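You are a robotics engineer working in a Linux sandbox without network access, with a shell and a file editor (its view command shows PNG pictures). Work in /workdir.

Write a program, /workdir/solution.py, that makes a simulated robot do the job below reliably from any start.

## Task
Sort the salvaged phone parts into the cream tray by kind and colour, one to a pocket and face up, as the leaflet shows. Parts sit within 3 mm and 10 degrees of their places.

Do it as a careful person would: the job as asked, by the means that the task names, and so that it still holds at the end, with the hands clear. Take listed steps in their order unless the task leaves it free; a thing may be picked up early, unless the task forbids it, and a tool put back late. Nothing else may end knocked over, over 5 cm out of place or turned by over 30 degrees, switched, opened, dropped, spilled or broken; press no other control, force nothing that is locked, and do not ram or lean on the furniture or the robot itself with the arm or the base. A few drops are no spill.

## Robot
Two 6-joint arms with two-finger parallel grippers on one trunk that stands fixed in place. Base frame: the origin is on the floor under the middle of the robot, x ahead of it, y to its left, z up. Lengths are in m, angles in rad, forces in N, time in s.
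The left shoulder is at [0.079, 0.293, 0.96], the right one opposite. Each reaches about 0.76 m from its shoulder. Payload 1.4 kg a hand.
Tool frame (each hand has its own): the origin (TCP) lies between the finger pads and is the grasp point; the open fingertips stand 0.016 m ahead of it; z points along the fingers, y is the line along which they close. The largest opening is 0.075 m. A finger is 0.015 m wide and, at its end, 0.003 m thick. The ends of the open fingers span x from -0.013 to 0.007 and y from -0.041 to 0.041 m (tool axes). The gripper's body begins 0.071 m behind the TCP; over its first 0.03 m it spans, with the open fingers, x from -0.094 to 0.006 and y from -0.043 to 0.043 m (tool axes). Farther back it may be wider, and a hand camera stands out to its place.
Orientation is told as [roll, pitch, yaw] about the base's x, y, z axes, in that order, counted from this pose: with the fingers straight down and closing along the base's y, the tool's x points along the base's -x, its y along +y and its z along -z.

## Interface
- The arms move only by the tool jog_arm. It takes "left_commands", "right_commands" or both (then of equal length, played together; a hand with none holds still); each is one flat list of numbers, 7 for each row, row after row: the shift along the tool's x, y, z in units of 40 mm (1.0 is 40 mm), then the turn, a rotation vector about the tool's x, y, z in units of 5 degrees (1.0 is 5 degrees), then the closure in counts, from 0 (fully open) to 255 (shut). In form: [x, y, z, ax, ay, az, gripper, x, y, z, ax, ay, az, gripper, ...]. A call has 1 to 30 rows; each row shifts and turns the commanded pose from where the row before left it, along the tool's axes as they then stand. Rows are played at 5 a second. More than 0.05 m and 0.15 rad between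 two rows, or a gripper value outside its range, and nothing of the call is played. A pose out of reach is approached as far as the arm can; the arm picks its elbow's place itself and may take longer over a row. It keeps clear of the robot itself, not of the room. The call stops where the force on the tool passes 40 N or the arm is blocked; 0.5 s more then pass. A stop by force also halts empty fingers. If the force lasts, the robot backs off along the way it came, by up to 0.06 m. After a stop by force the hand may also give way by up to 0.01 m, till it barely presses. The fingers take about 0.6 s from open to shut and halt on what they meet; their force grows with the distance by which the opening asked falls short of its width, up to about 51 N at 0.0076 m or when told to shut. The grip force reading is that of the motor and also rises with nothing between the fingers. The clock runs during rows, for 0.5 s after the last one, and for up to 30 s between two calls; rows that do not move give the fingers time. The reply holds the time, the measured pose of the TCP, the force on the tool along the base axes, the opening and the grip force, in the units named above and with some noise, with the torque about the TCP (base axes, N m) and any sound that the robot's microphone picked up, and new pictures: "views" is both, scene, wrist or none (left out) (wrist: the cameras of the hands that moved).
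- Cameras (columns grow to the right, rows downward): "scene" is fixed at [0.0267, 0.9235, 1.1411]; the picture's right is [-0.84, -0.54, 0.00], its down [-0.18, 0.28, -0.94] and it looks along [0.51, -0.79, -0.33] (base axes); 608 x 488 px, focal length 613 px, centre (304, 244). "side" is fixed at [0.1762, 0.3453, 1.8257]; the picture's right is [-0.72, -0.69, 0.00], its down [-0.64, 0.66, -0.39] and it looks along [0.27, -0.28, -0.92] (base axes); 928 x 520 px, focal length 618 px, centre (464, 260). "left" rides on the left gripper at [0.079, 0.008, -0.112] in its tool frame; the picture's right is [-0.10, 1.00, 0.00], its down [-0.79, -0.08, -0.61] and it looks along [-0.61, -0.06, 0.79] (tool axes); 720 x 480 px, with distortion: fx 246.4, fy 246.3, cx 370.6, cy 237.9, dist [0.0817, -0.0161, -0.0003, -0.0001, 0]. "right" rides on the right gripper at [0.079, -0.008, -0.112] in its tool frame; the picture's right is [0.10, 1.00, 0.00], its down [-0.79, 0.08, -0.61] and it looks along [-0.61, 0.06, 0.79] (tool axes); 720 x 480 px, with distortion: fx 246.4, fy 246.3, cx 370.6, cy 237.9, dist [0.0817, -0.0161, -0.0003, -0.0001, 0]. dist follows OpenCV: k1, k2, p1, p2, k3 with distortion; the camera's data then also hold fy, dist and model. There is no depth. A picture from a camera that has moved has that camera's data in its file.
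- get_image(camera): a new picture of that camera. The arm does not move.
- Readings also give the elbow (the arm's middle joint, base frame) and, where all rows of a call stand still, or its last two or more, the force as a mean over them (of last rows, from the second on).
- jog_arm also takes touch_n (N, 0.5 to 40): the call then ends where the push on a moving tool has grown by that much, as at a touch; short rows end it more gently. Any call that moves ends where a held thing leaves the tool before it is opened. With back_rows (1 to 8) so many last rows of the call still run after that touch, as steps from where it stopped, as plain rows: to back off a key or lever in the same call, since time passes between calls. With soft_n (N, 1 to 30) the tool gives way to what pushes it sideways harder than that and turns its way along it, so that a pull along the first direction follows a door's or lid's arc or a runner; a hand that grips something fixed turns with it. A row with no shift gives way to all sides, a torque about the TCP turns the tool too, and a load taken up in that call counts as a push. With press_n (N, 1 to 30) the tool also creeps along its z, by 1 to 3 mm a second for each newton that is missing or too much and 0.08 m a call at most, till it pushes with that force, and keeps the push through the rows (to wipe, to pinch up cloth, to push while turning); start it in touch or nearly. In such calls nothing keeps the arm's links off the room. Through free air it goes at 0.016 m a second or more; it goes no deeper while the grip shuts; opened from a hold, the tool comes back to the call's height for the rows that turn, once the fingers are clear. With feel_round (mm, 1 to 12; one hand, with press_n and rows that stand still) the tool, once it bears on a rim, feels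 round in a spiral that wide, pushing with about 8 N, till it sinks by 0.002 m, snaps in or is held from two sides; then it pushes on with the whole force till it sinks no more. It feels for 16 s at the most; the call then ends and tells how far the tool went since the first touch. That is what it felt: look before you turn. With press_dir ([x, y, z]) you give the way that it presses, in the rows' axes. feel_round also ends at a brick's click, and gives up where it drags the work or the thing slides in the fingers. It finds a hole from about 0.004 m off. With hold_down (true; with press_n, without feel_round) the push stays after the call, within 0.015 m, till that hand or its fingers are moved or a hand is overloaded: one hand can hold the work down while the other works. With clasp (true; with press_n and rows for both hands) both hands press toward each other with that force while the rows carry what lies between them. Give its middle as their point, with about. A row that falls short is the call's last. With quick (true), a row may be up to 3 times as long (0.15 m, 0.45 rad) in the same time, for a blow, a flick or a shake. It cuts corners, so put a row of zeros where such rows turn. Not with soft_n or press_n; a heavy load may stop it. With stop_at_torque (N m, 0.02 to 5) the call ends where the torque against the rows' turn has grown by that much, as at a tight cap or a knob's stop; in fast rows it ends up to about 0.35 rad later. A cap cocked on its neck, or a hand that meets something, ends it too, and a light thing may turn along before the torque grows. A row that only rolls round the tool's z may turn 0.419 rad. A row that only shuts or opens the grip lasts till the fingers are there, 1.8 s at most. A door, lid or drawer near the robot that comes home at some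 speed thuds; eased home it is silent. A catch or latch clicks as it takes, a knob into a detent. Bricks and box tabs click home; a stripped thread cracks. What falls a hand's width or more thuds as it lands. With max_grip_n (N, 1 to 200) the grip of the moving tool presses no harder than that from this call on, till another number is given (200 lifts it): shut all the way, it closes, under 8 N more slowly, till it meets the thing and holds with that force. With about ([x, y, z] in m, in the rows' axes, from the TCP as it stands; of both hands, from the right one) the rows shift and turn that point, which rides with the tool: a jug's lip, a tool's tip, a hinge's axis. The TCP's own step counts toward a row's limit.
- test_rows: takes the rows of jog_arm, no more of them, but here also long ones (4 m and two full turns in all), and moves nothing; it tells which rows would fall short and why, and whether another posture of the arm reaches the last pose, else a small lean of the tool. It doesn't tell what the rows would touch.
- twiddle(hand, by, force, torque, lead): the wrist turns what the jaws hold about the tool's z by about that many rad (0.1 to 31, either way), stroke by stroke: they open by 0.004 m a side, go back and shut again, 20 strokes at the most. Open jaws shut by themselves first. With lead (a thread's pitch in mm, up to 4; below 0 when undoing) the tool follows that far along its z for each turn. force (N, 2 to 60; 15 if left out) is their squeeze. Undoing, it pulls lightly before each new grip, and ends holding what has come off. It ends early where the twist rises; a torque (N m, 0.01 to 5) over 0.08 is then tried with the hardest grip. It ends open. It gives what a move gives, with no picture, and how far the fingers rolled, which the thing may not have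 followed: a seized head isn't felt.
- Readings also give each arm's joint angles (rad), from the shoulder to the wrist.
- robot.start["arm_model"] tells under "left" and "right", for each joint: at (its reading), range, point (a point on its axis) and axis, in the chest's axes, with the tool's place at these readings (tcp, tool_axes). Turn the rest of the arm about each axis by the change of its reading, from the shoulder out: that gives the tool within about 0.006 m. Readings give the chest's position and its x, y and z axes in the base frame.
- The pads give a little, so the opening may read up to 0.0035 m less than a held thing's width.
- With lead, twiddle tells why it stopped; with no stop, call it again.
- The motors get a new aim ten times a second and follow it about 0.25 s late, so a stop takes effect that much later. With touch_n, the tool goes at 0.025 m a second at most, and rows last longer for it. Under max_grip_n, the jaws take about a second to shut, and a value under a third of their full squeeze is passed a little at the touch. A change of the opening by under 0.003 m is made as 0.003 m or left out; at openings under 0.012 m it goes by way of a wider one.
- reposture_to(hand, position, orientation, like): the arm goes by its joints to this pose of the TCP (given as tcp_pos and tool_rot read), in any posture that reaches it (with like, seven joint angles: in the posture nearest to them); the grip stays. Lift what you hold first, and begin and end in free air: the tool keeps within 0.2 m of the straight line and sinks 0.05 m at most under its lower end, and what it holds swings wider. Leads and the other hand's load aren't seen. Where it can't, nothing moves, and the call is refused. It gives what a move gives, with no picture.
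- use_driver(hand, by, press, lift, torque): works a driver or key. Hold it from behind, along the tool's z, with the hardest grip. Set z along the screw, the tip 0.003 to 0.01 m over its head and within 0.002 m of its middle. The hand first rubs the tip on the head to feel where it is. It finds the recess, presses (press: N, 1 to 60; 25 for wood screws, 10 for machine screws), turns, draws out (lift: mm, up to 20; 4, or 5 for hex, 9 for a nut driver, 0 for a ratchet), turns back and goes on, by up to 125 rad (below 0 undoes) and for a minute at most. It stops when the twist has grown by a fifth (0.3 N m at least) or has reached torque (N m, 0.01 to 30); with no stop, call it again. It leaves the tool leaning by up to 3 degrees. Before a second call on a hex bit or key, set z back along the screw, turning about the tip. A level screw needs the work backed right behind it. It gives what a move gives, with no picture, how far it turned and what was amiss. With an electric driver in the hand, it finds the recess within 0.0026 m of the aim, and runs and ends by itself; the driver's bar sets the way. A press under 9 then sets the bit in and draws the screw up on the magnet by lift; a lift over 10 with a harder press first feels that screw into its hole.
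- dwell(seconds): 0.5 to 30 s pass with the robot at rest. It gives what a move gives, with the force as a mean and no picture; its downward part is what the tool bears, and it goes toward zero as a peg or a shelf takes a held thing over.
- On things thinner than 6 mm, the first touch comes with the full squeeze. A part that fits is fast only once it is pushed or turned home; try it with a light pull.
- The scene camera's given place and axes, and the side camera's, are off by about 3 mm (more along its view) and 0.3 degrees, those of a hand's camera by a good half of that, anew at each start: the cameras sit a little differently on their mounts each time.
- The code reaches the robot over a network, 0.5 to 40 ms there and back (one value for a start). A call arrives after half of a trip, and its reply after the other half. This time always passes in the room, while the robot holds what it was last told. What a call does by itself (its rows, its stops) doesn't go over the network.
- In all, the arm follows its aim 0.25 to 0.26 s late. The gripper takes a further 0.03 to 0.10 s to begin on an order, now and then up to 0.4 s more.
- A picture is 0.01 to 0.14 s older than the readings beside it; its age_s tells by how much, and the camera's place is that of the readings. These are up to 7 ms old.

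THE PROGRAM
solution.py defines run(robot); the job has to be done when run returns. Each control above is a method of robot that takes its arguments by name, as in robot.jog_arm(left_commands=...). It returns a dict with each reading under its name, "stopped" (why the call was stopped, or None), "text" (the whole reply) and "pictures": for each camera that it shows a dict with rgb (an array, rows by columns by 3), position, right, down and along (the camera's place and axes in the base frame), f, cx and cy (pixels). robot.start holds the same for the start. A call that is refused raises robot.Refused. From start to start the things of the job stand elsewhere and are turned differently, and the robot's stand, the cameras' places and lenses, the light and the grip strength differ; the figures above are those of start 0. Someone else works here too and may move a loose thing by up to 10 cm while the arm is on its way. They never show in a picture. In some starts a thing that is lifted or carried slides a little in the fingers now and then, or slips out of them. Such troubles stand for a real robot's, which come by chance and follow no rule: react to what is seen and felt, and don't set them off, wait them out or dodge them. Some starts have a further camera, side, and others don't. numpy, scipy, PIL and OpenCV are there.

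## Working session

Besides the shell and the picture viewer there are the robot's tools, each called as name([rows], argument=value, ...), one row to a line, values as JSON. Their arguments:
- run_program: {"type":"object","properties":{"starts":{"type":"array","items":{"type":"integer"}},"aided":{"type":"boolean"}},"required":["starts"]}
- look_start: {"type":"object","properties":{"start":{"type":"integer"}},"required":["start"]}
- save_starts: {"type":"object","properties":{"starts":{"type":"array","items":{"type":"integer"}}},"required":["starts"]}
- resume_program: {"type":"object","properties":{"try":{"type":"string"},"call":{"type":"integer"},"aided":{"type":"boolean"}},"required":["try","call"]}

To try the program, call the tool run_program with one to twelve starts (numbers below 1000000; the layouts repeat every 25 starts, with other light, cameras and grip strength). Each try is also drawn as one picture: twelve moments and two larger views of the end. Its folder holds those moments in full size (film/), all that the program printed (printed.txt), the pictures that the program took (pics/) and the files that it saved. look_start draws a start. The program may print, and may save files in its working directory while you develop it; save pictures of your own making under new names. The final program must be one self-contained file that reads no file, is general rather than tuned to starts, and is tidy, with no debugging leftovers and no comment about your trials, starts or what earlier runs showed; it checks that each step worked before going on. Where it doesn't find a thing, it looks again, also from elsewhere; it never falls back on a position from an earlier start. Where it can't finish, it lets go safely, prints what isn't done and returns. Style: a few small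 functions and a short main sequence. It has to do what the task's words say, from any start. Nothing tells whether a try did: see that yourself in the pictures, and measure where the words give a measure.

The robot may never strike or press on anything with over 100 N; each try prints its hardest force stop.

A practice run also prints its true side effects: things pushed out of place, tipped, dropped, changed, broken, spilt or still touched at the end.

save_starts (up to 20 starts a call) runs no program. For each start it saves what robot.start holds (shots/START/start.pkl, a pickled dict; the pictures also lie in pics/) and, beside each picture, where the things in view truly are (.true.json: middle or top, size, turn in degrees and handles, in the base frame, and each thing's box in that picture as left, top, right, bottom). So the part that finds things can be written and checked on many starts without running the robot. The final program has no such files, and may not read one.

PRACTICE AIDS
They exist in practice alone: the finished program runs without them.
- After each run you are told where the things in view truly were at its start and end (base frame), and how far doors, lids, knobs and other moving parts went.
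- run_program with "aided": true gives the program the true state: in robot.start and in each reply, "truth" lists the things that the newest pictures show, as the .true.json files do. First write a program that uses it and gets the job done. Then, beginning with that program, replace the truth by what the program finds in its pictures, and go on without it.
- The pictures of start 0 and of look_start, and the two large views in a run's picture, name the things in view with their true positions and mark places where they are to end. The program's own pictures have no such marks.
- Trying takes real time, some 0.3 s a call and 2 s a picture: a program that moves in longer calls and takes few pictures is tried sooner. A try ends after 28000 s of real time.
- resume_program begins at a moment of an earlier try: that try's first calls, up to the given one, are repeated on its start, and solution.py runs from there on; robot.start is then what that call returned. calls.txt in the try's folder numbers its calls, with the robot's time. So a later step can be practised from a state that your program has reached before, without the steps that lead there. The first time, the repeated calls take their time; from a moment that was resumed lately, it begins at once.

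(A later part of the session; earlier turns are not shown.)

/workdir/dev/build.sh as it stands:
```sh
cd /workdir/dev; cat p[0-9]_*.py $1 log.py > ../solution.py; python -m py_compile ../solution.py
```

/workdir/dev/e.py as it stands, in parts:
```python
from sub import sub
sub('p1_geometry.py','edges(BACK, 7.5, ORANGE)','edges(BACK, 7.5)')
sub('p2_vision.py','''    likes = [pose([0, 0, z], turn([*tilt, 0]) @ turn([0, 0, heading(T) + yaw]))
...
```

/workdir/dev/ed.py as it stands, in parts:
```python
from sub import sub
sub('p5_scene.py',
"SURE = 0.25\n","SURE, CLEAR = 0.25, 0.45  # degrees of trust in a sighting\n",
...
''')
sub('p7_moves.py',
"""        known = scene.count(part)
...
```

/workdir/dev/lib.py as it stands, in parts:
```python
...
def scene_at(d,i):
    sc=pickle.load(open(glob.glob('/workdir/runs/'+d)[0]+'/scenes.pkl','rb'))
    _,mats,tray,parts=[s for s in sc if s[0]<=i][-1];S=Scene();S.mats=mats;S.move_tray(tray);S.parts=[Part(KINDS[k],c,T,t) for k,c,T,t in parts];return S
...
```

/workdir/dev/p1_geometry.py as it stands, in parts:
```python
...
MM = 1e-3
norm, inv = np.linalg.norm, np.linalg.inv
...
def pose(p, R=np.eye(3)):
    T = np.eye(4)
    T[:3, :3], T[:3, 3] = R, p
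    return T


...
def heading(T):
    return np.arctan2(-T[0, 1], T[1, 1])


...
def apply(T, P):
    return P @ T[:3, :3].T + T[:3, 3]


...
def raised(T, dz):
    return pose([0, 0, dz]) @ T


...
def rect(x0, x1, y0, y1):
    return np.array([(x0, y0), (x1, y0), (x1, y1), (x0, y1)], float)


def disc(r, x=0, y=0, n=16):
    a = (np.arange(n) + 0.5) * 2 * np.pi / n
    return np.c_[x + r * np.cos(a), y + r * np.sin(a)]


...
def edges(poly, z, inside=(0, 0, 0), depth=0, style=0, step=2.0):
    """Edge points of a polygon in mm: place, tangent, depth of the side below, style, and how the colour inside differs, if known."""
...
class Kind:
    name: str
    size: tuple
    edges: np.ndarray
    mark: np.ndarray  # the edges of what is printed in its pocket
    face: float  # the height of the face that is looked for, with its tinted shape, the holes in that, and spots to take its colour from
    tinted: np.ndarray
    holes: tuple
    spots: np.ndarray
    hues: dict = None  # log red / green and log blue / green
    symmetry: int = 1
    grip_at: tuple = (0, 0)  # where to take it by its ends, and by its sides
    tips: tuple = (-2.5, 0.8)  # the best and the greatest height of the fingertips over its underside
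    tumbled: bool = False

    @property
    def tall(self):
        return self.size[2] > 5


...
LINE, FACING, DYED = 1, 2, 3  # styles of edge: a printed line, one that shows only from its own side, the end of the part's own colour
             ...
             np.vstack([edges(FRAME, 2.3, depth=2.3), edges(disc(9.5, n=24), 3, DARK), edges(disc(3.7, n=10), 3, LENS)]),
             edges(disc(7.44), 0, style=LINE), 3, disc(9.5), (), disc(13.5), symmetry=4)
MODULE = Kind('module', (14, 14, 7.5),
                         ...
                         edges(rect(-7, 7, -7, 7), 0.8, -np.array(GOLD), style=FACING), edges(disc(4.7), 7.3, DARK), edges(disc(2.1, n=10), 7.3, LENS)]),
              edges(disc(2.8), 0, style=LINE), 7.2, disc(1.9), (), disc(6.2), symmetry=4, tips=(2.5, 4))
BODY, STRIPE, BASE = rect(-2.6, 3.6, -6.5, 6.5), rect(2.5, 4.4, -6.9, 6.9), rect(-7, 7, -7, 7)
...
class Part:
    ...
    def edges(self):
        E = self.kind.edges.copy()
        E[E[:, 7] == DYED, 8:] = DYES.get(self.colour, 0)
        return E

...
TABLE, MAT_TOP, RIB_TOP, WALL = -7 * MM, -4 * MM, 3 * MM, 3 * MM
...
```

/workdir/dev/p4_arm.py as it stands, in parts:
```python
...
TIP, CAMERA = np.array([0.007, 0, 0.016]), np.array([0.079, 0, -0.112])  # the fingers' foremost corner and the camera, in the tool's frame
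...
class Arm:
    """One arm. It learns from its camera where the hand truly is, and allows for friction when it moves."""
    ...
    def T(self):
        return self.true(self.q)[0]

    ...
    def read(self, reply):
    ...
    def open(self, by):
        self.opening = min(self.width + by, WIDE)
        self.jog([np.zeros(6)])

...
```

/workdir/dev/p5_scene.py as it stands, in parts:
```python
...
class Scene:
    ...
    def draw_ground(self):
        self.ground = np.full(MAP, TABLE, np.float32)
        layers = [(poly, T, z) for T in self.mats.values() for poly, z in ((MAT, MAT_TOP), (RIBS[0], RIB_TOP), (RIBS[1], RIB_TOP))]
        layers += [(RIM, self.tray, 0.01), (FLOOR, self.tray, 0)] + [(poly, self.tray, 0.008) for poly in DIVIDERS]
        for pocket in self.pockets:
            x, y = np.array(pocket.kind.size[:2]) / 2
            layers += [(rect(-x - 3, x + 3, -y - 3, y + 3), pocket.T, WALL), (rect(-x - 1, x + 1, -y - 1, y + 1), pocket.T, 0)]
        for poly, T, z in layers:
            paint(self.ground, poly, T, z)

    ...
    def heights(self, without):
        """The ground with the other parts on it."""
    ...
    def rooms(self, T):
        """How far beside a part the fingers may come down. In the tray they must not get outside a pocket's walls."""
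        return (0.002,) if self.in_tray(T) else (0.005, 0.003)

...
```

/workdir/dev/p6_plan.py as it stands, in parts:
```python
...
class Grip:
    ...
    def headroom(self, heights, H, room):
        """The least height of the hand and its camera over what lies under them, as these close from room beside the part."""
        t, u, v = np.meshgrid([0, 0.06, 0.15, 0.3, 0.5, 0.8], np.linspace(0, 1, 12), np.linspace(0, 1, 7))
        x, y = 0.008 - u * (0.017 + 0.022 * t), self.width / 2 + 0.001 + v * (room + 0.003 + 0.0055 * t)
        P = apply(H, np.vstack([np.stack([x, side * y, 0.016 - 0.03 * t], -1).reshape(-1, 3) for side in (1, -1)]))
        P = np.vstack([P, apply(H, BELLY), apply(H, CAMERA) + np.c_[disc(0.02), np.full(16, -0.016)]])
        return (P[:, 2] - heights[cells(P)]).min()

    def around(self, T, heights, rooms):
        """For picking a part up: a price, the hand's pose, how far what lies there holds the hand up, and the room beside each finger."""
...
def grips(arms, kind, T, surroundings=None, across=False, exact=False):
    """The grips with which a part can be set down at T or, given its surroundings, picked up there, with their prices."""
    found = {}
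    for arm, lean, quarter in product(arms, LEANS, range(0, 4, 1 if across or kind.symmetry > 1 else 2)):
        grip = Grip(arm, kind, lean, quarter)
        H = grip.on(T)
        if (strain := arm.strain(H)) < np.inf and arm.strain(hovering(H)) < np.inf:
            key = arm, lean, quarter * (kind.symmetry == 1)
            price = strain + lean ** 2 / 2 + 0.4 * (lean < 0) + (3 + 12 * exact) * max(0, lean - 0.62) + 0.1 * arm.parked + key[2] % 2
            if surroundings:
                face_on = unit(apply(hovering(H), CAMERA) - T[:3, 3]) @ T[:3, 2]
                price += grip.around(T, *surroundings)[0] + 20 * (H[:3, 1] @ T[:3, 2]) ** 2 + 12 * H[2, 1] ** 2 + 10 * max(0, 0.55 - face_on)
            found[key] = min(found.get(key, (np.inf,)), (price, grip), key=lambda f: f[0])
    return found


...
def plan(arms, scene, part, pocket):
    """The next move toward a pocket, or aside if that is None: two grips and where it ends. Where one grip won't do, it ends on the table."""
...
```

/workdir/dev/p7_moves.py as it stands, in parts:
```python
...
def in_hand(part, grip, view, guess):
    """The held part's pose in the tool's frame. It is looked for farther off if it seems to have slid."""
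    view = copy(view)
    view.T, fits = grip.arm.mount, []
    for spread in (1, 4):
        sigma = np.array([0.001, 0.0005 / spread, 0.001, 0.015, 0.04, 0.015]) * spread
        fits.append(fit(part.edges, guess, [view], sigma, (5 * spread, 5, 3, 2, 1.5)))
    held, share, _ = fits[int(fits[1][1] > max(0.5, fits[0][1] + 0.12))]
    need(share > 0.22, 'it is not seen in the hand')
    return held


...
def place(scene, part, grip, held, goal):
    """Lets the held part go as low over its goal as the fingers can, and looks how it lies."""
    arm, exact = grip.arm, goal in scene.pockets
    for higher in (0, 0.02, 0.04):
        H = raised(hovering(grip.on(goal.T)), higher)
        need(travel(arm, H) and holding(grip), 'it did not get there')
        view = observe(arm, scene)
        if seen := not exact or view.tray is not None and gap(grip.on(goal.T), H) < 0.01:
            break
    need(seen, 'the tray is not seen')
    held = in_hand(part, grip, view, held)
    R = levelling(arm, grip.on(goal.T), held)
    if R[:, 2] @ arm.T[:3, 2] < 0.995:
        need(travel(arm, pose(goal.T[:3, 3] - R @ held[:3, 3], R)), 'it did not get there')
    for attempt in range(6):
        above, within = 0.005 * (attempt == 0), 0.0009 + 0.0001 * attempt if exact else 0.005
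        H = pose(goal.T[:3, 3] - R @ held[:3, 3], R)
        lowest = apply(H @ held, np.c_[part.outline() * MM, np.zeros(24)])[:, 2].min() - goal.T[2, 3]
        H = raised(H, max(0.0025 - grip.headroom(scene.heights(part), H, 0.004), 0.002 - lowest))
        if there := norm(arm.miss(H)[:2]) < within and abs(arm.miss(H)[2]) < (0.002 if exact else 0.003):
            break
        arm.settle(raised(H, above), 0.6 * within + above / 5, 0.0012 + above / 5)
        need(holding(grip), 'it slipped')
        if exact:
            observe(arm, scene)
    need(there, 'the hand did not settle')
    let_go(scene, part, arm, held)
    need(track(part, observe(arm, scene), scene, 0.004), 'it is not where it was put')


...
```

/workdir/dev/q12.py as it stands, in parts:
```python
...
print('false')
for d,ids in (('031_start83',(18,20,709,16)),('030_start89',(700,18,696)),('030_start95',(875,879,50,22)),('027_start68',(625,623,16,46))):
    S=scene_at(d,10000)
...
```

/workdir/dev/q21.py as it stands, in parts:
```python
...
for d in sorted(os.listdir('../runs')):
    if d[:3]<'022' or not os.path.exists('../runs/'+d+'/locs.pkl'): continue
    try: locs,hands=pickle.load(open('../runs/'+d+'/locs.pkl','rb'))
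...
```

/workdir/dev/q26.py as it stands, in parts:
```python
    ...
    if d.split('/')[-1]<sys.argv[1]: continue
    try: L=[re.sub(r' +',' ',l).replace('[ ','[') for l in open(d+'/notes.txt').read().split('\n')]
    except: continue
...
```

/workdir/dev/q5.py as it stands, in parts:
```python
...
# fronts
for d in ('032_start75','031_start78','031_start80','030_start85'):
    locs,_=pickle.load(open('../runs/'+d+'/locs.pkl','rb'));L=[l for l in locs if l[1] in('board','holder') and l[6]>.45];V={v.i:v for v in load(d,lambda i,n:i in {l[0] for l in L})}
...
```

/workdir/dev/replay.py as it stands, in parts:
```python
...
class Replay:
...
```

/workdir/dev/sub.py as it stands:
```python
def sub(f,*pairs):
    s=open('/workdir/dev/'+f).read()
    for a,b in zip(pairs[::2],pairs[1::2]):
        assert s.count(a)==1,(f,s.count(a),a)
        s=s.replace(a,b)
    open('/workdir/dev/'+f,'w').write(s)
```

View /workdir/dev/m1.png

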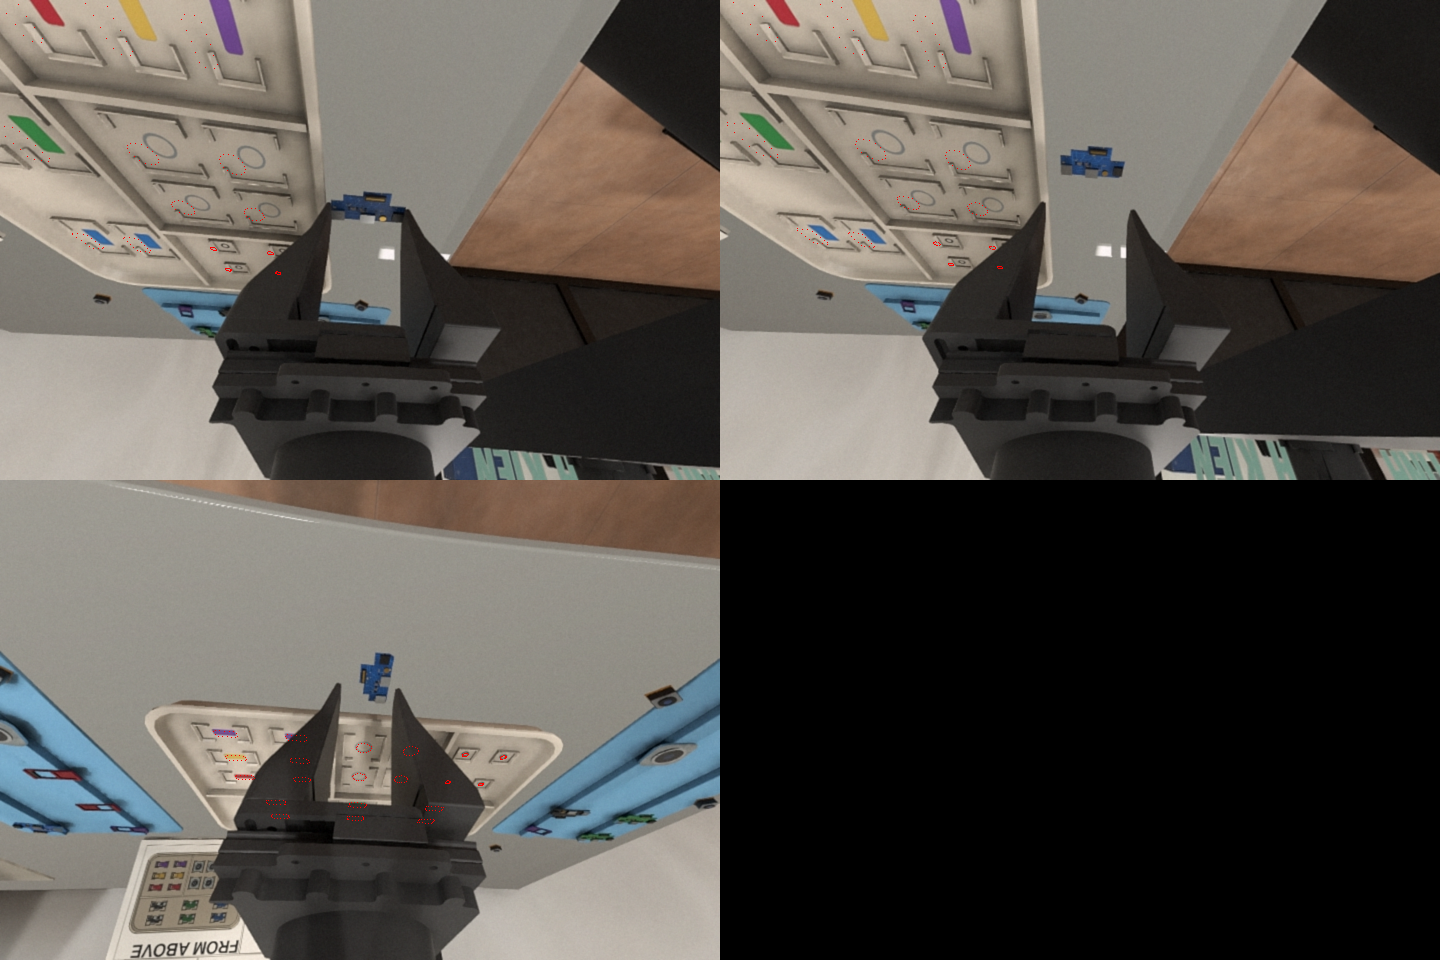

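```bash
cd /workdir/dev; cat > e1.py <<'E'
from sub import sub
sub('p1_geometry.py',"    tumbled: bool = False\n","    tumbled: bool = False\n    steepest: float = 0.7  # the greatest lean of the hand at which its place between the fingers is seen well\n",
"edges(disc(7.44), 0, style=LINE), 3, disc(9.5), (), disc(13.5), symmetry=4)","edges(disc(7.44), 0, style=LINE), 3, disc(9.5), (), disc(13.5), symmetry=4, steepest=0.6)",
"disc(6.2), symmetry=4, tips=(2.5, 4))","disc(6.2), symmetry=4, tips=(2.5, 4), steepest=0.5)")
sub('p5_scene.py',"""            layers += [(rect(-x - 3, x + 3, -y - 3, y + 3), pocket.T, WALL), (rect(-x - 1, x + 1, -y - 1, y + 1), pocket.T, 0)]
""","""            layers += [(rect(-x - 3, x + 3, -y - 3, y + 3), pocket.T, WALL), (rect(-x - 1, x + 1, -y - 1, y + 1), pocket.T, 0)]
            layers += [] if pocket.kind.tall else [(rect(-x - 4, x + 4, -7, 7), pocket.T, 0)]  # gaps for the fingers
""")
sub('p6_plan.py',"price = strain + lean ** 2 / 2 + 0.4 * (lean < 0) + (3 + 12 * exact) * max(0, lean - 0.62) + 0.1 * arm.parked + key[2] % 2",
"price = lean ** 2 / 2 + 0.4 * (lean < 0) + (3 + 6 * exact) * max(0, lean - 0.62) + 3 * (exact and lean > kind.steepest)\n            price += strain + 0.1 * arm.parked + key[2] % 2")
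sub('p7_moves.py',"fits[0][1] + 0.12","fits[0][1] + 0.08",
"H = raised(H, max(0.0025 - grip.headroom(scene.heights(part), H, 0.004), 0.002 - lowest))","H = raised(H, max(0.0025 - grip.headroom(heights, H, 0.004), 0.002 - lowest))",
"        H = pose(goal.T[:3, 3] - R @ held[:3, 3], R)\n        lowest","        H, heights = pose(goal.T[:3, 3] - R @ held[:3, 3], R), np.maximum(scene.heights(part), WALL if exact else TABLE)\n        lowest")
E
python e1.py; cat > q27.py <<'E'
from lib import *
import re
def arms_of(d):
    r=Replay(d);A=[Arm(r,s) for s in ('left','right')]
    for a in A: a.errors[13:]=BASE_
    return A
for d,calls in (('034_start90',(484,520,627,644)),('034_start86',(520,)),('030_start89',(709,)),('027_start50',(548,589)),('031_start75',(486,)),('031_start77',(575,)),('031_start80',(660,))):
    N=open('../runs/'+d+'/notes.txt').read()
    BASE_=np.array(list(map(float,re.findall(r"base \[\('left', array\(\[(.*?)\]",N)[0].split(','))))*MM
    A=arms_of(d)
    for c in calls:
        l=[l for l in N.split('\n') if ' PLAN ' in l and int(l.split()[0])<=c][-1]
        p=np.array(list(map(float,l.split('[')[1].split(']')[0].split())))*MM;g=np.array(list(map(float,l.split('to [')[1].split(']')[0].split())))*MM
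        S=scene_at(d,c);part=min(S.parts,key=lambda q:norm(q.T[:2,3]-p[:2]));k=min(S.pockets,key=lambda q:norm(q.T[:2,3]-g[:2]))
        a,b,e=plan(A,S,part,k);pr,H,lift,room=a.around(part.T,S.heights(part),S.rooms(part.T))
        print(d,re.sub(' +',' ',l)[:110],'\n    ->',a.arm.side,round(np.degrees(a.lean)),'yaw',round(np.degrees(heading(H))),'lift',round(lift*1e3,1),'tip',apply(H,TIP)*1e3,'to',e.T[:2,3]*1e3)
E
python q27.py
```

```text
034_start90 484 PLAN bezel [ -20.5 -3.1 0.6 87.7 83.5 1551.2] 0.58 ('left', 0, 3, 3) to [-17.4 -3. 0. ] s 1.0 
    -> left 16 yaw -91 lift 2.2 tip [-20.2  -0.2  -1.9] to [-17.4  -3. ]
034_start90 520 PLAN bezel [ -72.4 43.6 0.9 85.8 88. 1558.4] 0.58 ('left', 0, 3, 3) to [-68.5 43.1 0. ] s 0.8 
    -> left 16 yaw -91 lift 1.9 tip [-72.2  46.6  -1.6] to [-68.5  43.1]
034_start90 627 PLAN module [ 51.1 -291.5 2.8 0.4 -9. 858.5] 0.57 ('right', 39, 0, 1) to [-68.5 97.3 0. ] s 2.3 
    -> right 22 yaw 49 lift 0.0 tip [  49.5 -293.3    5.3] to [-155.  -10.]
034_start90 644 PLAN module [ -69.3 100.2 1.6 172.9 -209.4 1476.3] 0.44 ('left', 0, 2, 3) to [-68.5 97.3 0. ] s 2.4 
    -> left 8 yaw -95 lift 0.0 tip [-68.8 106.2   4. ] to [-68.5  97.3]
034_start86 520 PLAN bezel [ -63.5 43.6 1.5 -70.6 -77. 1719.8] 0.63 ('left', 16, 2, 0) to [-68.5 43.1 0. ] s 2.1 
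    -> left 8 yaw -81 lift 1.1 tip [-64.5  49.2  -1. ] to [-68.5  43.1]
030_start89 709 PLAN bezel [ -64.9 38.8 1. -76.4 95.2 1575.1] 0.7 ('left', 0, 3, 3) to [-65. 41.8 0.9] s 3.2 
    -> left 22 yaw -90 lift 1.9 tip [-64.9  41.   -1.5] to [-65.   41.8]
027_start50 548 PLAN bezel [ -9.3 -0.5 1.5 4.1 -96.5 58.3] 0.59 ('left', 27, 3, 0) to [-16.1 -1.6 4.8] s 1.0 
    -> left 27 yaw -87 lift 1.5 tip [-9.6  0.9 -1. ] to [-16.1  -1.6]
027_start50 589 PLAN bezel [-72.4 43.8 0.9 -1.9 112.7 38.9] 0.65 ('left', 32, 3, 0) to [-67.5 44.3 4.8] s 1.3 
    -> left 16 yaw -88 lift 1.9 tip [-72.3  46.8  -1.6] to [-67.5  44.3]
031_start75 486 PLAN bezel [ -22.4 -2.4 0.6 93.6 85.5 1554.3] 0.57 ('left', 22, 2, 0) to [-17.4 -3. 0. ] s 1.8 
    -> left 22 yaw -91 lift 2.3 tip [-22.2  -0.4  -1.9] to [-17.4  -3. ]
031_start77 560 PLAN module [-181.5 179.6 -6.6 -2.6 -3.2 261.1] 0.86 ('left', 8, 0, 0) to [-17.5 136. -0. ] s 1.6 
    -> left 8 yaw 15 lift 0.0 tip [-188.2  177.9   -4.1] to [-17.5 136. ]
031_start80 660 PLAN module [162.6 319. -4.1 3.5 2.7 513.6] 0.56 ('left', 32, 0, 0) to [-68.5 97.3 0. ] s 1.1 
    -> left 32 yaw 29 lift 0.0 tip [161.6 318.4  -1.6] to [-155.  -10.]
```

```bash
cd /workdir/dev; sh build.sh; mkdir -p bak/v12; cp p*.py bak/v12/
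```

```text
(no output)
```

run_program(starts=[91,94,96,98,99,87,93,101])

```text
start 91: the program ran to its end; ended at 1994 s after 1083 calls; force stops 0; side effects: none; picture: runs/035_start91/film.png
truly, at the start (base frame, m): charge port board middle [0.535, -0.32, 0.732], turned 78.0 degrees; charge port board middle [0.6, -0.321, 0.732], turned -107.0 degrees; charge port board middle [0.513, 0.418, 0.732], turned 98.0 degrees; charge port board middle [0.576, 0.415, 0.732], turned 98.0 degrees; charge port board middle [0.513, 0.326, 0.732], turned -87.0 degrees; charge port board middle [0.39, 0.423, 0.732], turned -99.0 degrees; dual sim holder middle [0.473, -0.228, 0.731], turned -92.0 degrees; dual sim holder middle [0.54, -0.228, 0.731], turned 91.0 degrees; dual sim holder middle [0.474, -0.321, 0.731], turned 87.0 degrees; dual sim holder middle [0.332, 0.426, 0.731], turned -114.0 degrees; dual sim holder middle [0.603, -0.228, 0.731], turned -101.0 degrees; dual sim holder middle [0.569, 0.323, 0.731], turned 72.0 degrees; camera bezel middle [0.355, -0.228, 0.731], turned -108.0 degrees; camera module middle [0.472, 0.468, 0.727], turned -55.0 degrees; camera bezel middle [0.35, -0.32, 0.731], turned -78.0 degrees; camera module middle [0.357, -0.191, 0.727], turned -137.0 degrees
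truly, at the end (base frame, m): charge port board middle [0.565, 0.161, 0.729], turned -91.0 degrees; charge port board middle [0.526, 0.161, 0.729], turned -91.0 degrees; charge port board middle [0.526, 0.061, 0.729], turned -91.0 degrees; charge port board middle [0.566, 0.061, 0.729], turned -92.0 degrees; charge port board middle [0.565, -0.039, 0.729], turned -90.0 degrees; charge port board middle [0.527, -0.039, 0.729], turned -89.0 degrees; dual sim holder middle [0.471, -0.005, 0.728], turned -89.0 degrees; dual sim holder middle [0.472, -0.063, 0.728], turned -89.0 degrees; dual sim holder middle [0.436, -0.005, 0.728], turned -91.0 degrees; dual sim holder middle [0.436, -0.063, 0.728], turned -91.0 degrees; dual sim holder middle [0.401, -0.005, 0.728], turned -90.0 degrees; dual sim holder middle [0.401, -0.063, 0.728], turned -91.0 degrees; camera bezel middle [0.409, 0.104, 0.728], turned 1.0 degrees; camera module middle [0.409, 0.196, 0.731], turned -90.0 degrees; camera bezel middle [0.409, 0.058, 0.728], turned 1.0 degrees; camera module middle [0.41, 0.158, 0.731], turned -177.0 degrees
Trouble with a blue board: the fingers missed it.
Trouble with a green board: the hand did not get there.
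Trouble with a green board: the hand did not get there.
Trouble with a red holder: it slipped.
Trouble with a red holder: it slipped.
Trouble with a yellow holder: it is not there.
Trouble with a yellow holder: it did not get there.
Trouble with a yellow holder: it is not there.
Trouble with a module: it is in its pocket after all.
All parts are in their pockets.

start 94: the program ran to its end; ended at 1732 s after 937 calls; force stops 1, the hardest at 40 N; side effects: none; picture: runs/035_start94/film.png
truly, at the start (base frame, m): charge port board middle [0.508, -0.239, 0.732], turned 84.0 degrees; charge port board middle [0.572, -0.233, 0.732], turned -101.0 degrees; charge port board middle [0.488, 0.465, 0.732], turned 96.0 degrees; charge port board middle [0.55, 0.46, 0.732], turned 96.0 degrees; charge port board middle [0.484, 0.373, 0.732], turned -89.0 degrees; charge port board middle [0.365, 0.475, 0.732], turned -101.0 degrees; dual sim holder middle [0.436, -0.153, 0.731], turned -86.0 degrees; dual sim holder middle [0.503, -0.147, 0.731], turned 96.0 degrees; dual sim holder middle [0.446, -0.247, 0.731], turned 93.0 degrees; dual sim holder middle [0.307, 0.48, 0.731], turned -116.0 degrees; dual sim holder middle [0.565, -0.141, 0.731], turned -95.0 degrees; dual sim holder middle [0.54, 0.368, 0.731], turned 70.0 degrees; camera bezel middle [0.319, -0.165, 0.731], turned -102.0 degrees; camera module middle [0.598, 0.161, 0.724], turned -61.0 degrees; camera bezel middle [0.323, -0.257, 0.731], turned -72.0 degrees; camera module middle [0.322, -0.122, 0.727], turned -106.0 degrees
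truly, at the end (base frame, m): charge port board middle [0.517, 0.21, 0.729], turned -90.0 degrees; charge port board middle [0.477, 0.21, 0.729], turned -91.0 degrees; charge port board middle [0.477, 0.109, 0.729], turned -91.0 degrees; charge port board middle [0.517, 0.109, 0.729], turned -90.0 degrees; charge port board middle [0.518, 0.01, 0.729], turned -90.0 degrees; charge port board middle [0.479, 0.01, 0.729], turned -92.0 degrees; dual sim holder middle [0.422, 0.045, 0.728], turned -90.0 degrees; dual sim holder middle [0.422, -0.014, 0.728], turned -90.0 degrees; dual sim holder middle [0.388, 0.045, 0.728], turned -91.0 degrees; dual sim holder middle [0.388, -0.014, 0.728], turned -92.0 degrees; dual sim holder middle [0.353, 0.044, 0.728], turned -91.0 degrees; dual sim holder middle [0.353, -0.014, 0.728], turned -89.0 degrees; camera bezel middle [0.362, 0.153, 0.728], turned 1.0 degrees; camera module middle [0.362, 0.245, 0.731], turned 180.0 degrees; camera bezel middle [0.361, 0.107, 0.728], turned 88.0 degrees; camera module middle [0.361, 0.207, 0.731], turned -92.0 degrees
Trouble with a blue board: it is not there.
Trouble with a blue board: it is not where it was put.
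Trouble with a purple holder: it is not there.
All parts are in their pockets.

start 96: the program ran to its end; ended at 1546 s after 844 calls; force stops 0; side effects: none; picture: runs/035_start96/film.png
truly, at the start (base frame, m): charge port board middle [0.514, -0.317, 0.732], turned 72.0 degrees; charge port board middle [0.578, -0.324, 0.732], turned -113.0 degrees; charge port board middle [0.508, 0.399, 0.732], turned 94.0 degrees; charge port board middle [0.57, 0.392, 0.732], turned 95.0 degrees; charge port board middle [0.502, 0.308, 0.732], turned -90.0 degrees; charge port board middle [0.386, 0.412, 0.732], turned -102.0 degrees; dual sim holder middle [0.461, -0.218, 0.731], turned -98.0 degrees; dual sim holder middle [0.528, -0.226, 0.731], turned 85.0 degrees; dual sim holder middle [0.452, -0.312, 0.731], turned 81.0 degrees; dual sim holder middle [0.327, 0.419, 0.731], turned -117.0 degrees; dual sim holder middle [0.59, -0.232, 0.731], turned -107.0 degrees; dual sim holder middle [0.558, 0.301, 0.731], turned 69.0 degrees; camera bezel middle [0.344, -0.207, 0.731], turned -114.0 degrees; camera module middle [0.332, 0.146, 0.724], turned -164.0 degrees; camera bezel middle [0.329, -0.297, 0.731], turned -84.0 degrees; camera module middle [0.523, -0.347, 0.727], turned 41.0 degrees
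truly, at the end (base frame, m): charge port board middle [0.566, 0.159, 0.729], turned -91.0 degrees; charge port board middle [0.527, 0.159, 0.729], turned -90.0 degrees; charge port board middle [0.528, 0.059, 0.729], turned -91.0 degrees; charge port board middle [0.566, 0.059, 0.729], turned -91.0 degrees; charge port board middle [0.567, -0.041, 0.729], turned -93.0 degrees; charge port board middle [0.528, -0.042, 0.729], turned -93.0 degrees; dual sim holder middle [0.472, -0.006, 0.728], turned -89.0 degrees; dual sim holder middle [0.473, -0.065, 0.728], turned -90.0 degrees; dual sim holder middle [0.437, -0.006, 0.728], turned -92.0 degrees; dual sim holder middle [0.437, -0.065, 0.728], turned -91.0 degrees; dual sim holder middle [0.402, -0.006, 0.728], turned -90.0 degrees; dual sim holder middle [0.402, -0.065, 0.728], turned -90.0 degrees; camera bezel middle [0.412, 0.101, 0.728], turned -3.0 degrees; camera module middle [0.463, 0.194, 0.731], turned -94.0 degrees; camera bezel middle [0.412, 0.056, 0.728], turned 2.0 degrees; camera module middle [0.411, 0.155, 0.731], turned -179.0 degrees
Trouble with a black board: it is in its pocket after all.
Trouble with a red holder: it slipped.
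Trouble with a yellow holder: it did not get there.
Trouble with a yellow holder: the fingers missed it.
Trouble with a yellow holder: the fingers missed it.
All parts are in their pockets.

start 98: the program ran to its end; ended at 3607 s after 1501 calls; force stops 0; side effects: none; picture: runs/035_start98/film.png
truly, at the start (base frame, m): charge port board middle [0.513, -0.299, 0.732], turned 68.0 degrees; charge port board middle [0.577, -0.31, 0.732], turned -117.0 degrees; charge port board middle [0.489, 0.469, 0.732], turned 106.0 degrees; charge port board middle [0.551, 0.475, 0.732], turned 106.0 degrees; charge port board middle [0.502, 0.378, 0.732], turned -79.0 degrees; charge port board middle [0.366, 0.457, 0.732], turned -91.0 degrees; dual sim holder middle [0.468, -0.197, 0.731], turned -102.0 degrees; dual sim holder middle [0.534, -0.209, 0.731], turned 81.0 degrees; dual sim holder middle [0.452, -0.289, 0.731], turned 77.0 degrees; dual sim holder middle [0.308, 0.452, 0.731], turned -105.0 degrees; dual sim holder middle [0.596, -0.219, 0.731], turned -111.0 degrees; dual sim holder middle [0.557, 0.383, 0.731], turned 80.0 degrees; camera bezel middle [0.351, -0.177, 0.731], turned -118.0 degrees; camera module middle [0.576, 0.409, 0.727], turned -12.0 degrees; camera bezel middle [0.331, -0.266, 0.731], turned -88.0 degrees; camera module middle [0.613, -0.249, 0.727], turned -2.0 degrees
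truly, at the end (base frame, m): charge port board middle [0.513, -0.299, 0.732], turned 68.0 degrees; charge port board middle [0.577, -0.31, 0.732], turned -117.0 degrees; charge port board middle [0.517, 0.112, 0.729], turned -93.0 degrees; charge port board middle [0.478, 0.111, 0.729], turned -90.0 degrees; charge port board middle [0.517, 0.211, 0.729], turned -90.0 degrees; charge port board middle [0.477, 0.212, 0.729], turned -90.0 degrees; dual sim holder middle [0.422, 0.047, 0.728], turned -88.0 degrees; dual sim holder middle [0.422, -0.013, 0.728], turned -90.0 degrees; dual sim holder middle [0.387, 0.046, 0.728], turned -90.0 degrees; dual sim holder middle [0.388, -0.013, 0.728], turned -89.0 degrees; dual sim holder middle [0.352, 0.047, 0.728], turned -90.0 degrees; dual sim holder middle [0.353, -0.013, 0.728], turned -92.0 degrees; camera bezel middle [0.412, 0.109, 0.728], turned -88.0 degrees; camera module middle [0.362, 0.207, 0.731], turned 178.0 degrees; camera bezel middle [0.36, 0.108, 0.728], turned -1.0 degrees; camera module middle [0.361, 0.246, 0.731], turned -177.0 degrees
Trouble with a black board: no grip reaches it.
Trouble with a black board: the fingers missed it.
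Trouble with a black board: it is not there.
Trouble with a black board: no grip reaches it.
Trouble with a black board: no grip reaches it.
Trouble with a black board: the fingers missed it.
Trouble with a black board: it is not there.
Trouble with a black board: no grip reaches it.
Trouble with a black board: no grip reaches it.
Trouble with a black board: it is not there.
Trouble with a black board: it did not get there.
Trouble with a red holder: it did not get there.
Trouble with a module: the hand did not settle.
Trouble with a black board: no grip reaches it.
Trouble with a black board: no grip reaches it.
CUT

start 99: the program ran to its end; ended at 3590 s after 1457 calls; force stops 0; side effects: none; picture: runs/035_start99/film.png
truly, at the start (base frame, m): charge port board middle [0.576, -0.383, 0.732], turned 81.0 degrees; charge port board middle [0.641, -0.381, 0.732], turned -104.0 degrees; charge port board middle [0.565, 0.374, 0.732], turned 102.0 degrees; charge port board middle [0.628, 0.376, 0.732], turned 103.0 degrees; charge port board middle [0.573, 0.282, 0.732], turned -82.0 degrees; charge port board middle [0.442, 0.369, 0.732], turned -94.0 degrees; dual sim holder middle [0.509, -0.293, 0.731], turned -89.0 degrees; dual sim holder middle [0.576, -0.291, 0.731], turned 93.0 degrees; dual sim holder middle [0.514, -0.387, 0.731], turned 90.0 degrees; dual sim holder middle [0.384, 0.368, 0.731], turned -109.0 degrees; dual sim holder middle [0.639, -0.288, 0.731], turned -98.0 degrees; dual sim holder middle [0.629, 0.284, 0.731], turned 77.0 degrees; camera bezel middle [0.391, -0.299, 0.731], turned -106.0 degrees; camera module middle [0.602, 0.394, 0.727], turned 106.0 degrees; camera bezel middle [0.391, -0.391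, 0.731], turned -75.0 degrees; camera module middle [0.492, -0.369, 0.73], turned 154.0 degrees
truly, at the end (base frame, m): charge port board middle [0.58, 0.113, 0.729], turned -89.0 degrees; charge port board middle [0.618, 0.114, 0.729], turned -88.0 degrees; charge port board middle [0.583, 0.013, 0.729], turned -88.0 degrees; charge port board middle [0.621, 0.013, 0.729], turned -88.0 degrees; charge port board middle [0.625, -0.086, 0.729], turned -87.0 degrees; charge port board middle [0.586, -0.088, 0.729], turned -89.0 degrees; dual sim holder middle [0.53, -0.054, 0.728], turned -90.0 degrees; dual sim holder middle [0.532, -0.113, 0.728], turned -88.0 degrees; dual sim holder middle [0.495, -0.055, 0.728], turned -87.0 degrees; dual sim holder middle [0.497, -0.115, 0.728], turned -88.0 degrees; dual sim holder middle [0.46, -0.056, 0.728], turned -89.0 degrees; dual sim holder middle [0.463, -0.116, 0.728], turned -88.0 degrees; camera bezel middle [0.467, 0.052, 0.728], turned -88.0 degrees; camera module middle [0.516, 0.106, 0.731], turned -89.0 degrees; camera bezel middle [0.467, 0.006, 0.728], turned -87.0 degrees; camera module middle [0.464, 0.106, 0.731], turned -178.0 degrees
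Trouble with a module: the fingers missed it.
Trouble with a module: the fingers missed it.
Trouble with a green board: it slipped.
Trouble with a purple holder: it did not get there.
Trouble with a purple holder: the fingers missed it.
Trouble with a purple holder: the fingers missed it.
Trouble with a purple holder: the fingers missed it.
Trouble with a purple holder: it did not get there.
Trouble with a purple holder: the fingers missed it.
Trouble with a purple holder: the fingers missed it.
Trouble with a purple holder: the fingers missed it.
Trouble with a module: the fingers missed it.
Trouble with a purple holder: the fingers missed it.
Trouble with a purple holder: the fingers missed it.
Trouble with a purple holder: the fingers missed it.
Trouble with a purple holder: the fingers missed it.
Trouble with a purple holder: the fingers missed it.
Trouble with a purple holder: the fingers missed it.
Trouble with a purple holder: the fingers missed it.
Trouble with a purple holder: the fingers missed it.
Trouble with a purple holder: the fingers missed it.
Trouble with a purple holder: the fingers missed it.
All parts are in their pockets.

start 87: the program ran to its end; ended at 1256 s after 772 calls; force stops 0; side effects: none; picture: runs/035_start87/film.png
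truly, at the start (base frame, m): charge port board middle [0.454, -0.273, 0.732], turned 77.0 degrees; charge port board middle [0.519, -0.275, 0.732], turned -108.0 degrees; charge port board middle [0.485, 0.446, 0.732], turned 99.0 degrees; charge port board middle [0.547, 0.444, 0.732], turned 99.0 degrees; charge port board middle [0.486, 0.354, 0.732], turned -86.0 degrees; charge port board middle [0.362, 0.45, 0.732], turned -98.0 degrees; dual sim holder middle [0.393, -0.179, 0.731], turned -93.0 degrees; dual sim holder middle [0.46, -0.181, 0.731], turned 90.0 degrees; dual sim holder middle [0.392, -0.273, 0.731], turned 86.0 degrees; dual sim holder middle [0.303, 0.452, 0.731], turned -113.0 degrees; dual sim holder middle [0.523, -0.182, 0.731], turned -102.0 degrees; dual sim holder middle [0.542, 0.352, 0.731], turned 73.0 degrees; camera bezel middle [0.275, -0.178, 0.731], turned -109.0 degrees; camera module middle [0.209, 0.06, 0.724], turned -116.0 degrees; camera bezel middle [0.268, -0.27, 0.731], turned -79.0 degrees; camera module middle [0.541, -0.146, 0.727], turned 117.0 degrees
truly, at the end (base frame, m): charge port board middle [0.477, 0.21, 0.729], turned -90.0 degrees; charge port board middle [0.517, 0.21, 0.729], turned -92.0 degrees; charge port board middle [0.477, 0.11, 0.729], turned -90.0 degrees; charge port board middle [0.517, 0.11, 0.729], turned -90.0 degrees; charge port board middle [0.516, 0.01, 0.729], turned -89.0 degrees; charge port board middle [0.478, 0.011, 0.729], turned -90.0 degrees; dual sim holder middle [0.422, 0.045, 0.728], turned -91.0 degrees; dual sim holder middle [0.422, -0.014, 0.728], turned -92.0 degrees; dual sim holder middle [0.387, 0.045, 0.728], turned -89.0 degrees; dual sim holder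 middle [0.387, -0.014, 0.728], turned -90.0 degrees; dual sim holder middle [0.352, 0.045, 0.728], turned -89.0 degrees; dual sim holder middle [0.352, -0.014, 0.728], turned -88.0 degrees; camera bezel middle [0.361, 0.153, 0.728], turned -4.0 degrees; camera module middle [0.412, 0.207, 0.731], turned -1.0 degrees; camera bezel middle [0.36, 0.107, 0.728], turned 90.0 degrees; camera module middle [0.36, 0.207, 0.731], turned 179.0 degrees
Trouble with a yellow holder: it is not there.
All parts are in their pockets.

start 93: the program ran to its end; ended at 1099 s after 668 calls; force stops 0; side effects: none; picture: runs/035_start93/film.png
truly, at the start (base frame, m): charge port board middle [0.572, -0.329, 0.732], turned 72.0 degrees; charge port board middle [0.636, -0.336, 0.732], turned -112.0 degrees; charge port board middle [0.469, 0.411, 0.732], turned 101.0 degrees; charge port board middle [0.532, 0.411, 0.732], turned 101.0 degrees; charge port board middle [0.474, 0.319, 0.732], turned -84.0 degrees; charge port board middle [0.346, 0.41, 0.732], turned -96.0 degrees; dual sim holder middle [0.519, -0.23, 0.731], turned -98.0 degrees; dual sim holder middle [0.586, -0.237, 0.731], turned 85.0 degrees; dual sim holder middle [0.51, -0.324, 0.731], turned 81.0 degrees; dual sim holder middle [0.288, 0.41, 0.731], turned -111.0 degrees; dual sim holder middle [0.648, -0.244, 0.731], turned -107.0 degrees; dual sim holder middle [0.53, 0.319, 0.731], turned 75.0 degrees; camera bezel middle [0.401, -0.219, 0.731], turned -114.0 degrees; camera module middle [0.302, 0.492, 0.724], turned 69.0 degrees; camera bezel middle [0.387, -0.31, 0.731], turned -84.0 degrees; camera module middle [0.579, -0.244, 0.736], turned 61.0 degrees
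truly, at the end (base frame, m): charge port board middle [0.516, 0.16, 0.729], turned -90.0 degrees; charge port board middle [0.477, 0.159, 0.729], turned -90.0 degrees; charge port board middle [0.477, 0.059, 0.729], turned -92.0 degrees; charge port board middle [0.517, 0.059, 0.729], turned -88.0 degrees; charge port board middle [0.516, -0.041, 0.729], turned -90.0 degrees; charge port board middle [0.478, -0.041, 0.729], turned -90.0 degrees; dual sim holder middle [0.422, -0.006, 0.728], turned -90.0 degrees; dual sim holder middle [0.422, -0.064, 0.728], turned -87.0 degrees; dual sim holder middle [0.387, -0.005, 0.728], turned -90.0 degrees; dual sim holder middle [0.387, -0.064, 0.728], turned -90.0 degrees; dual sim holder middle [0.352, -0.064, 0.728], turned -88.0 degrees; dual sim holder middle [0.352, -0.005, 0.728], turned -90.0 degrees; camera bezel middle [0.413, 0.056, 0.728], turned 0.0 degrees; camera module middle [0.36, 0.195, 0.731], turned 1.0 degrees; camera bezel middle [0.361, 0.057, 0.728], turned 2.0 degrees; camera module middle [0.361, 0.156, 0.731], turned -89.0 degrees
All parts are in their pockets.

start 101: the program ran to its end; ended at 1252 s after 757 calls; force stops 0; side effects: none; picture: runs/035_start101/film.png
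truly, at the start (base frame, m): charge port board middle [0.571, -0.363, 0.732], turned 66.0 degrees; charge port board middle [0.635, -0.377, 0.732], turned -119.0 degrees; charge port board middle [0.545, 0.338, 0.732], turned 100.0 degrees; charge port board middle [0.607, 0.338, 0.732], turned 101.0 degrees; charge port board middle [0.549, 0.246, 0.732], turned -84.0 degrees; charge port board middle [0.422, 0.338, 0.732], turned -96.0 degrees; dual sim holder middle [0.53, -0.259, 0.731], turned -104.0 degrees; dual sim holder middle [0.596, -0.274, 0.731], turned 78.0 degrees; dual sim holder middle [0.511, -0.351, 0.731], turned 75.0 degrees; dual sim holder middle [0.363, 0.338, 0.731], turned -111.0 degrees; dual sim holder middle [0.657, -0.287, 0.731], turned -113.0 degrees; dual sim holder middle [0.605, 0.246, 0.731], turned 75.0 degrees; camera bezel middle [0.415, -0.234, 0.731], turned -121.0 degrees; camera module middle [0.387, 0.188, 0.726], turned -65.0 degrees; camera bezel middle [0.39, -0.323, 0.731], turned -90.0 degrees; camera module middle [0.477, -0.365, 0.727], turned 30.0 degrees
truly, at the end (base frame, m): charge port board middle [0.617, 0.11, 0.729], turned -91.0 degrees; charge port board middle [0.577, 0.109, 0.729], turned -90.0 degrees; charge port board middle [0.578, 0.01, 0.729], turned -92.0 degrees; charge port board middle [0.616, 0.01, 0.729], turned -91.0 degrees; charge port board middle [0.616, -0.09, 0.729], turned -91.0 degrees; charge port board middle [0.577, -0.091, 0.729], turned -89.0 degrees; dual sim holder middle [0.522, -0.055, 0.728], turned -89.0 degrees; dual sim holder middle [0.522, -0.114, 0.728], turned -90.0 degrees; dual sim holder middle [0.487, -0.056, 0.728], turned -90.0 degrees; dual sim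 holder middle [0.487, -0.114, 0.728], turned -88.0 degrees; dual sim holder middle [0.453, -0.054, 0.728], turned -89.0 degrees; dual sim holder middle [0.452, -0.115, 0.728], turned -90.0 degrees; camera bezel middle [0.461, 0.053, 0.728], turned -91.0 degrees; camera module middle [0.513, 0.145, 0.731], turned -1.0 degrees; camera bezel middle [0.462, 0.007, 0.728], turned -90.0 degrees; camera module middle [0.461, 0.106, 0.731], turned 87.0 degrees
Trouble with a module: the fingers missed it.
All parts are in their pockets.
```

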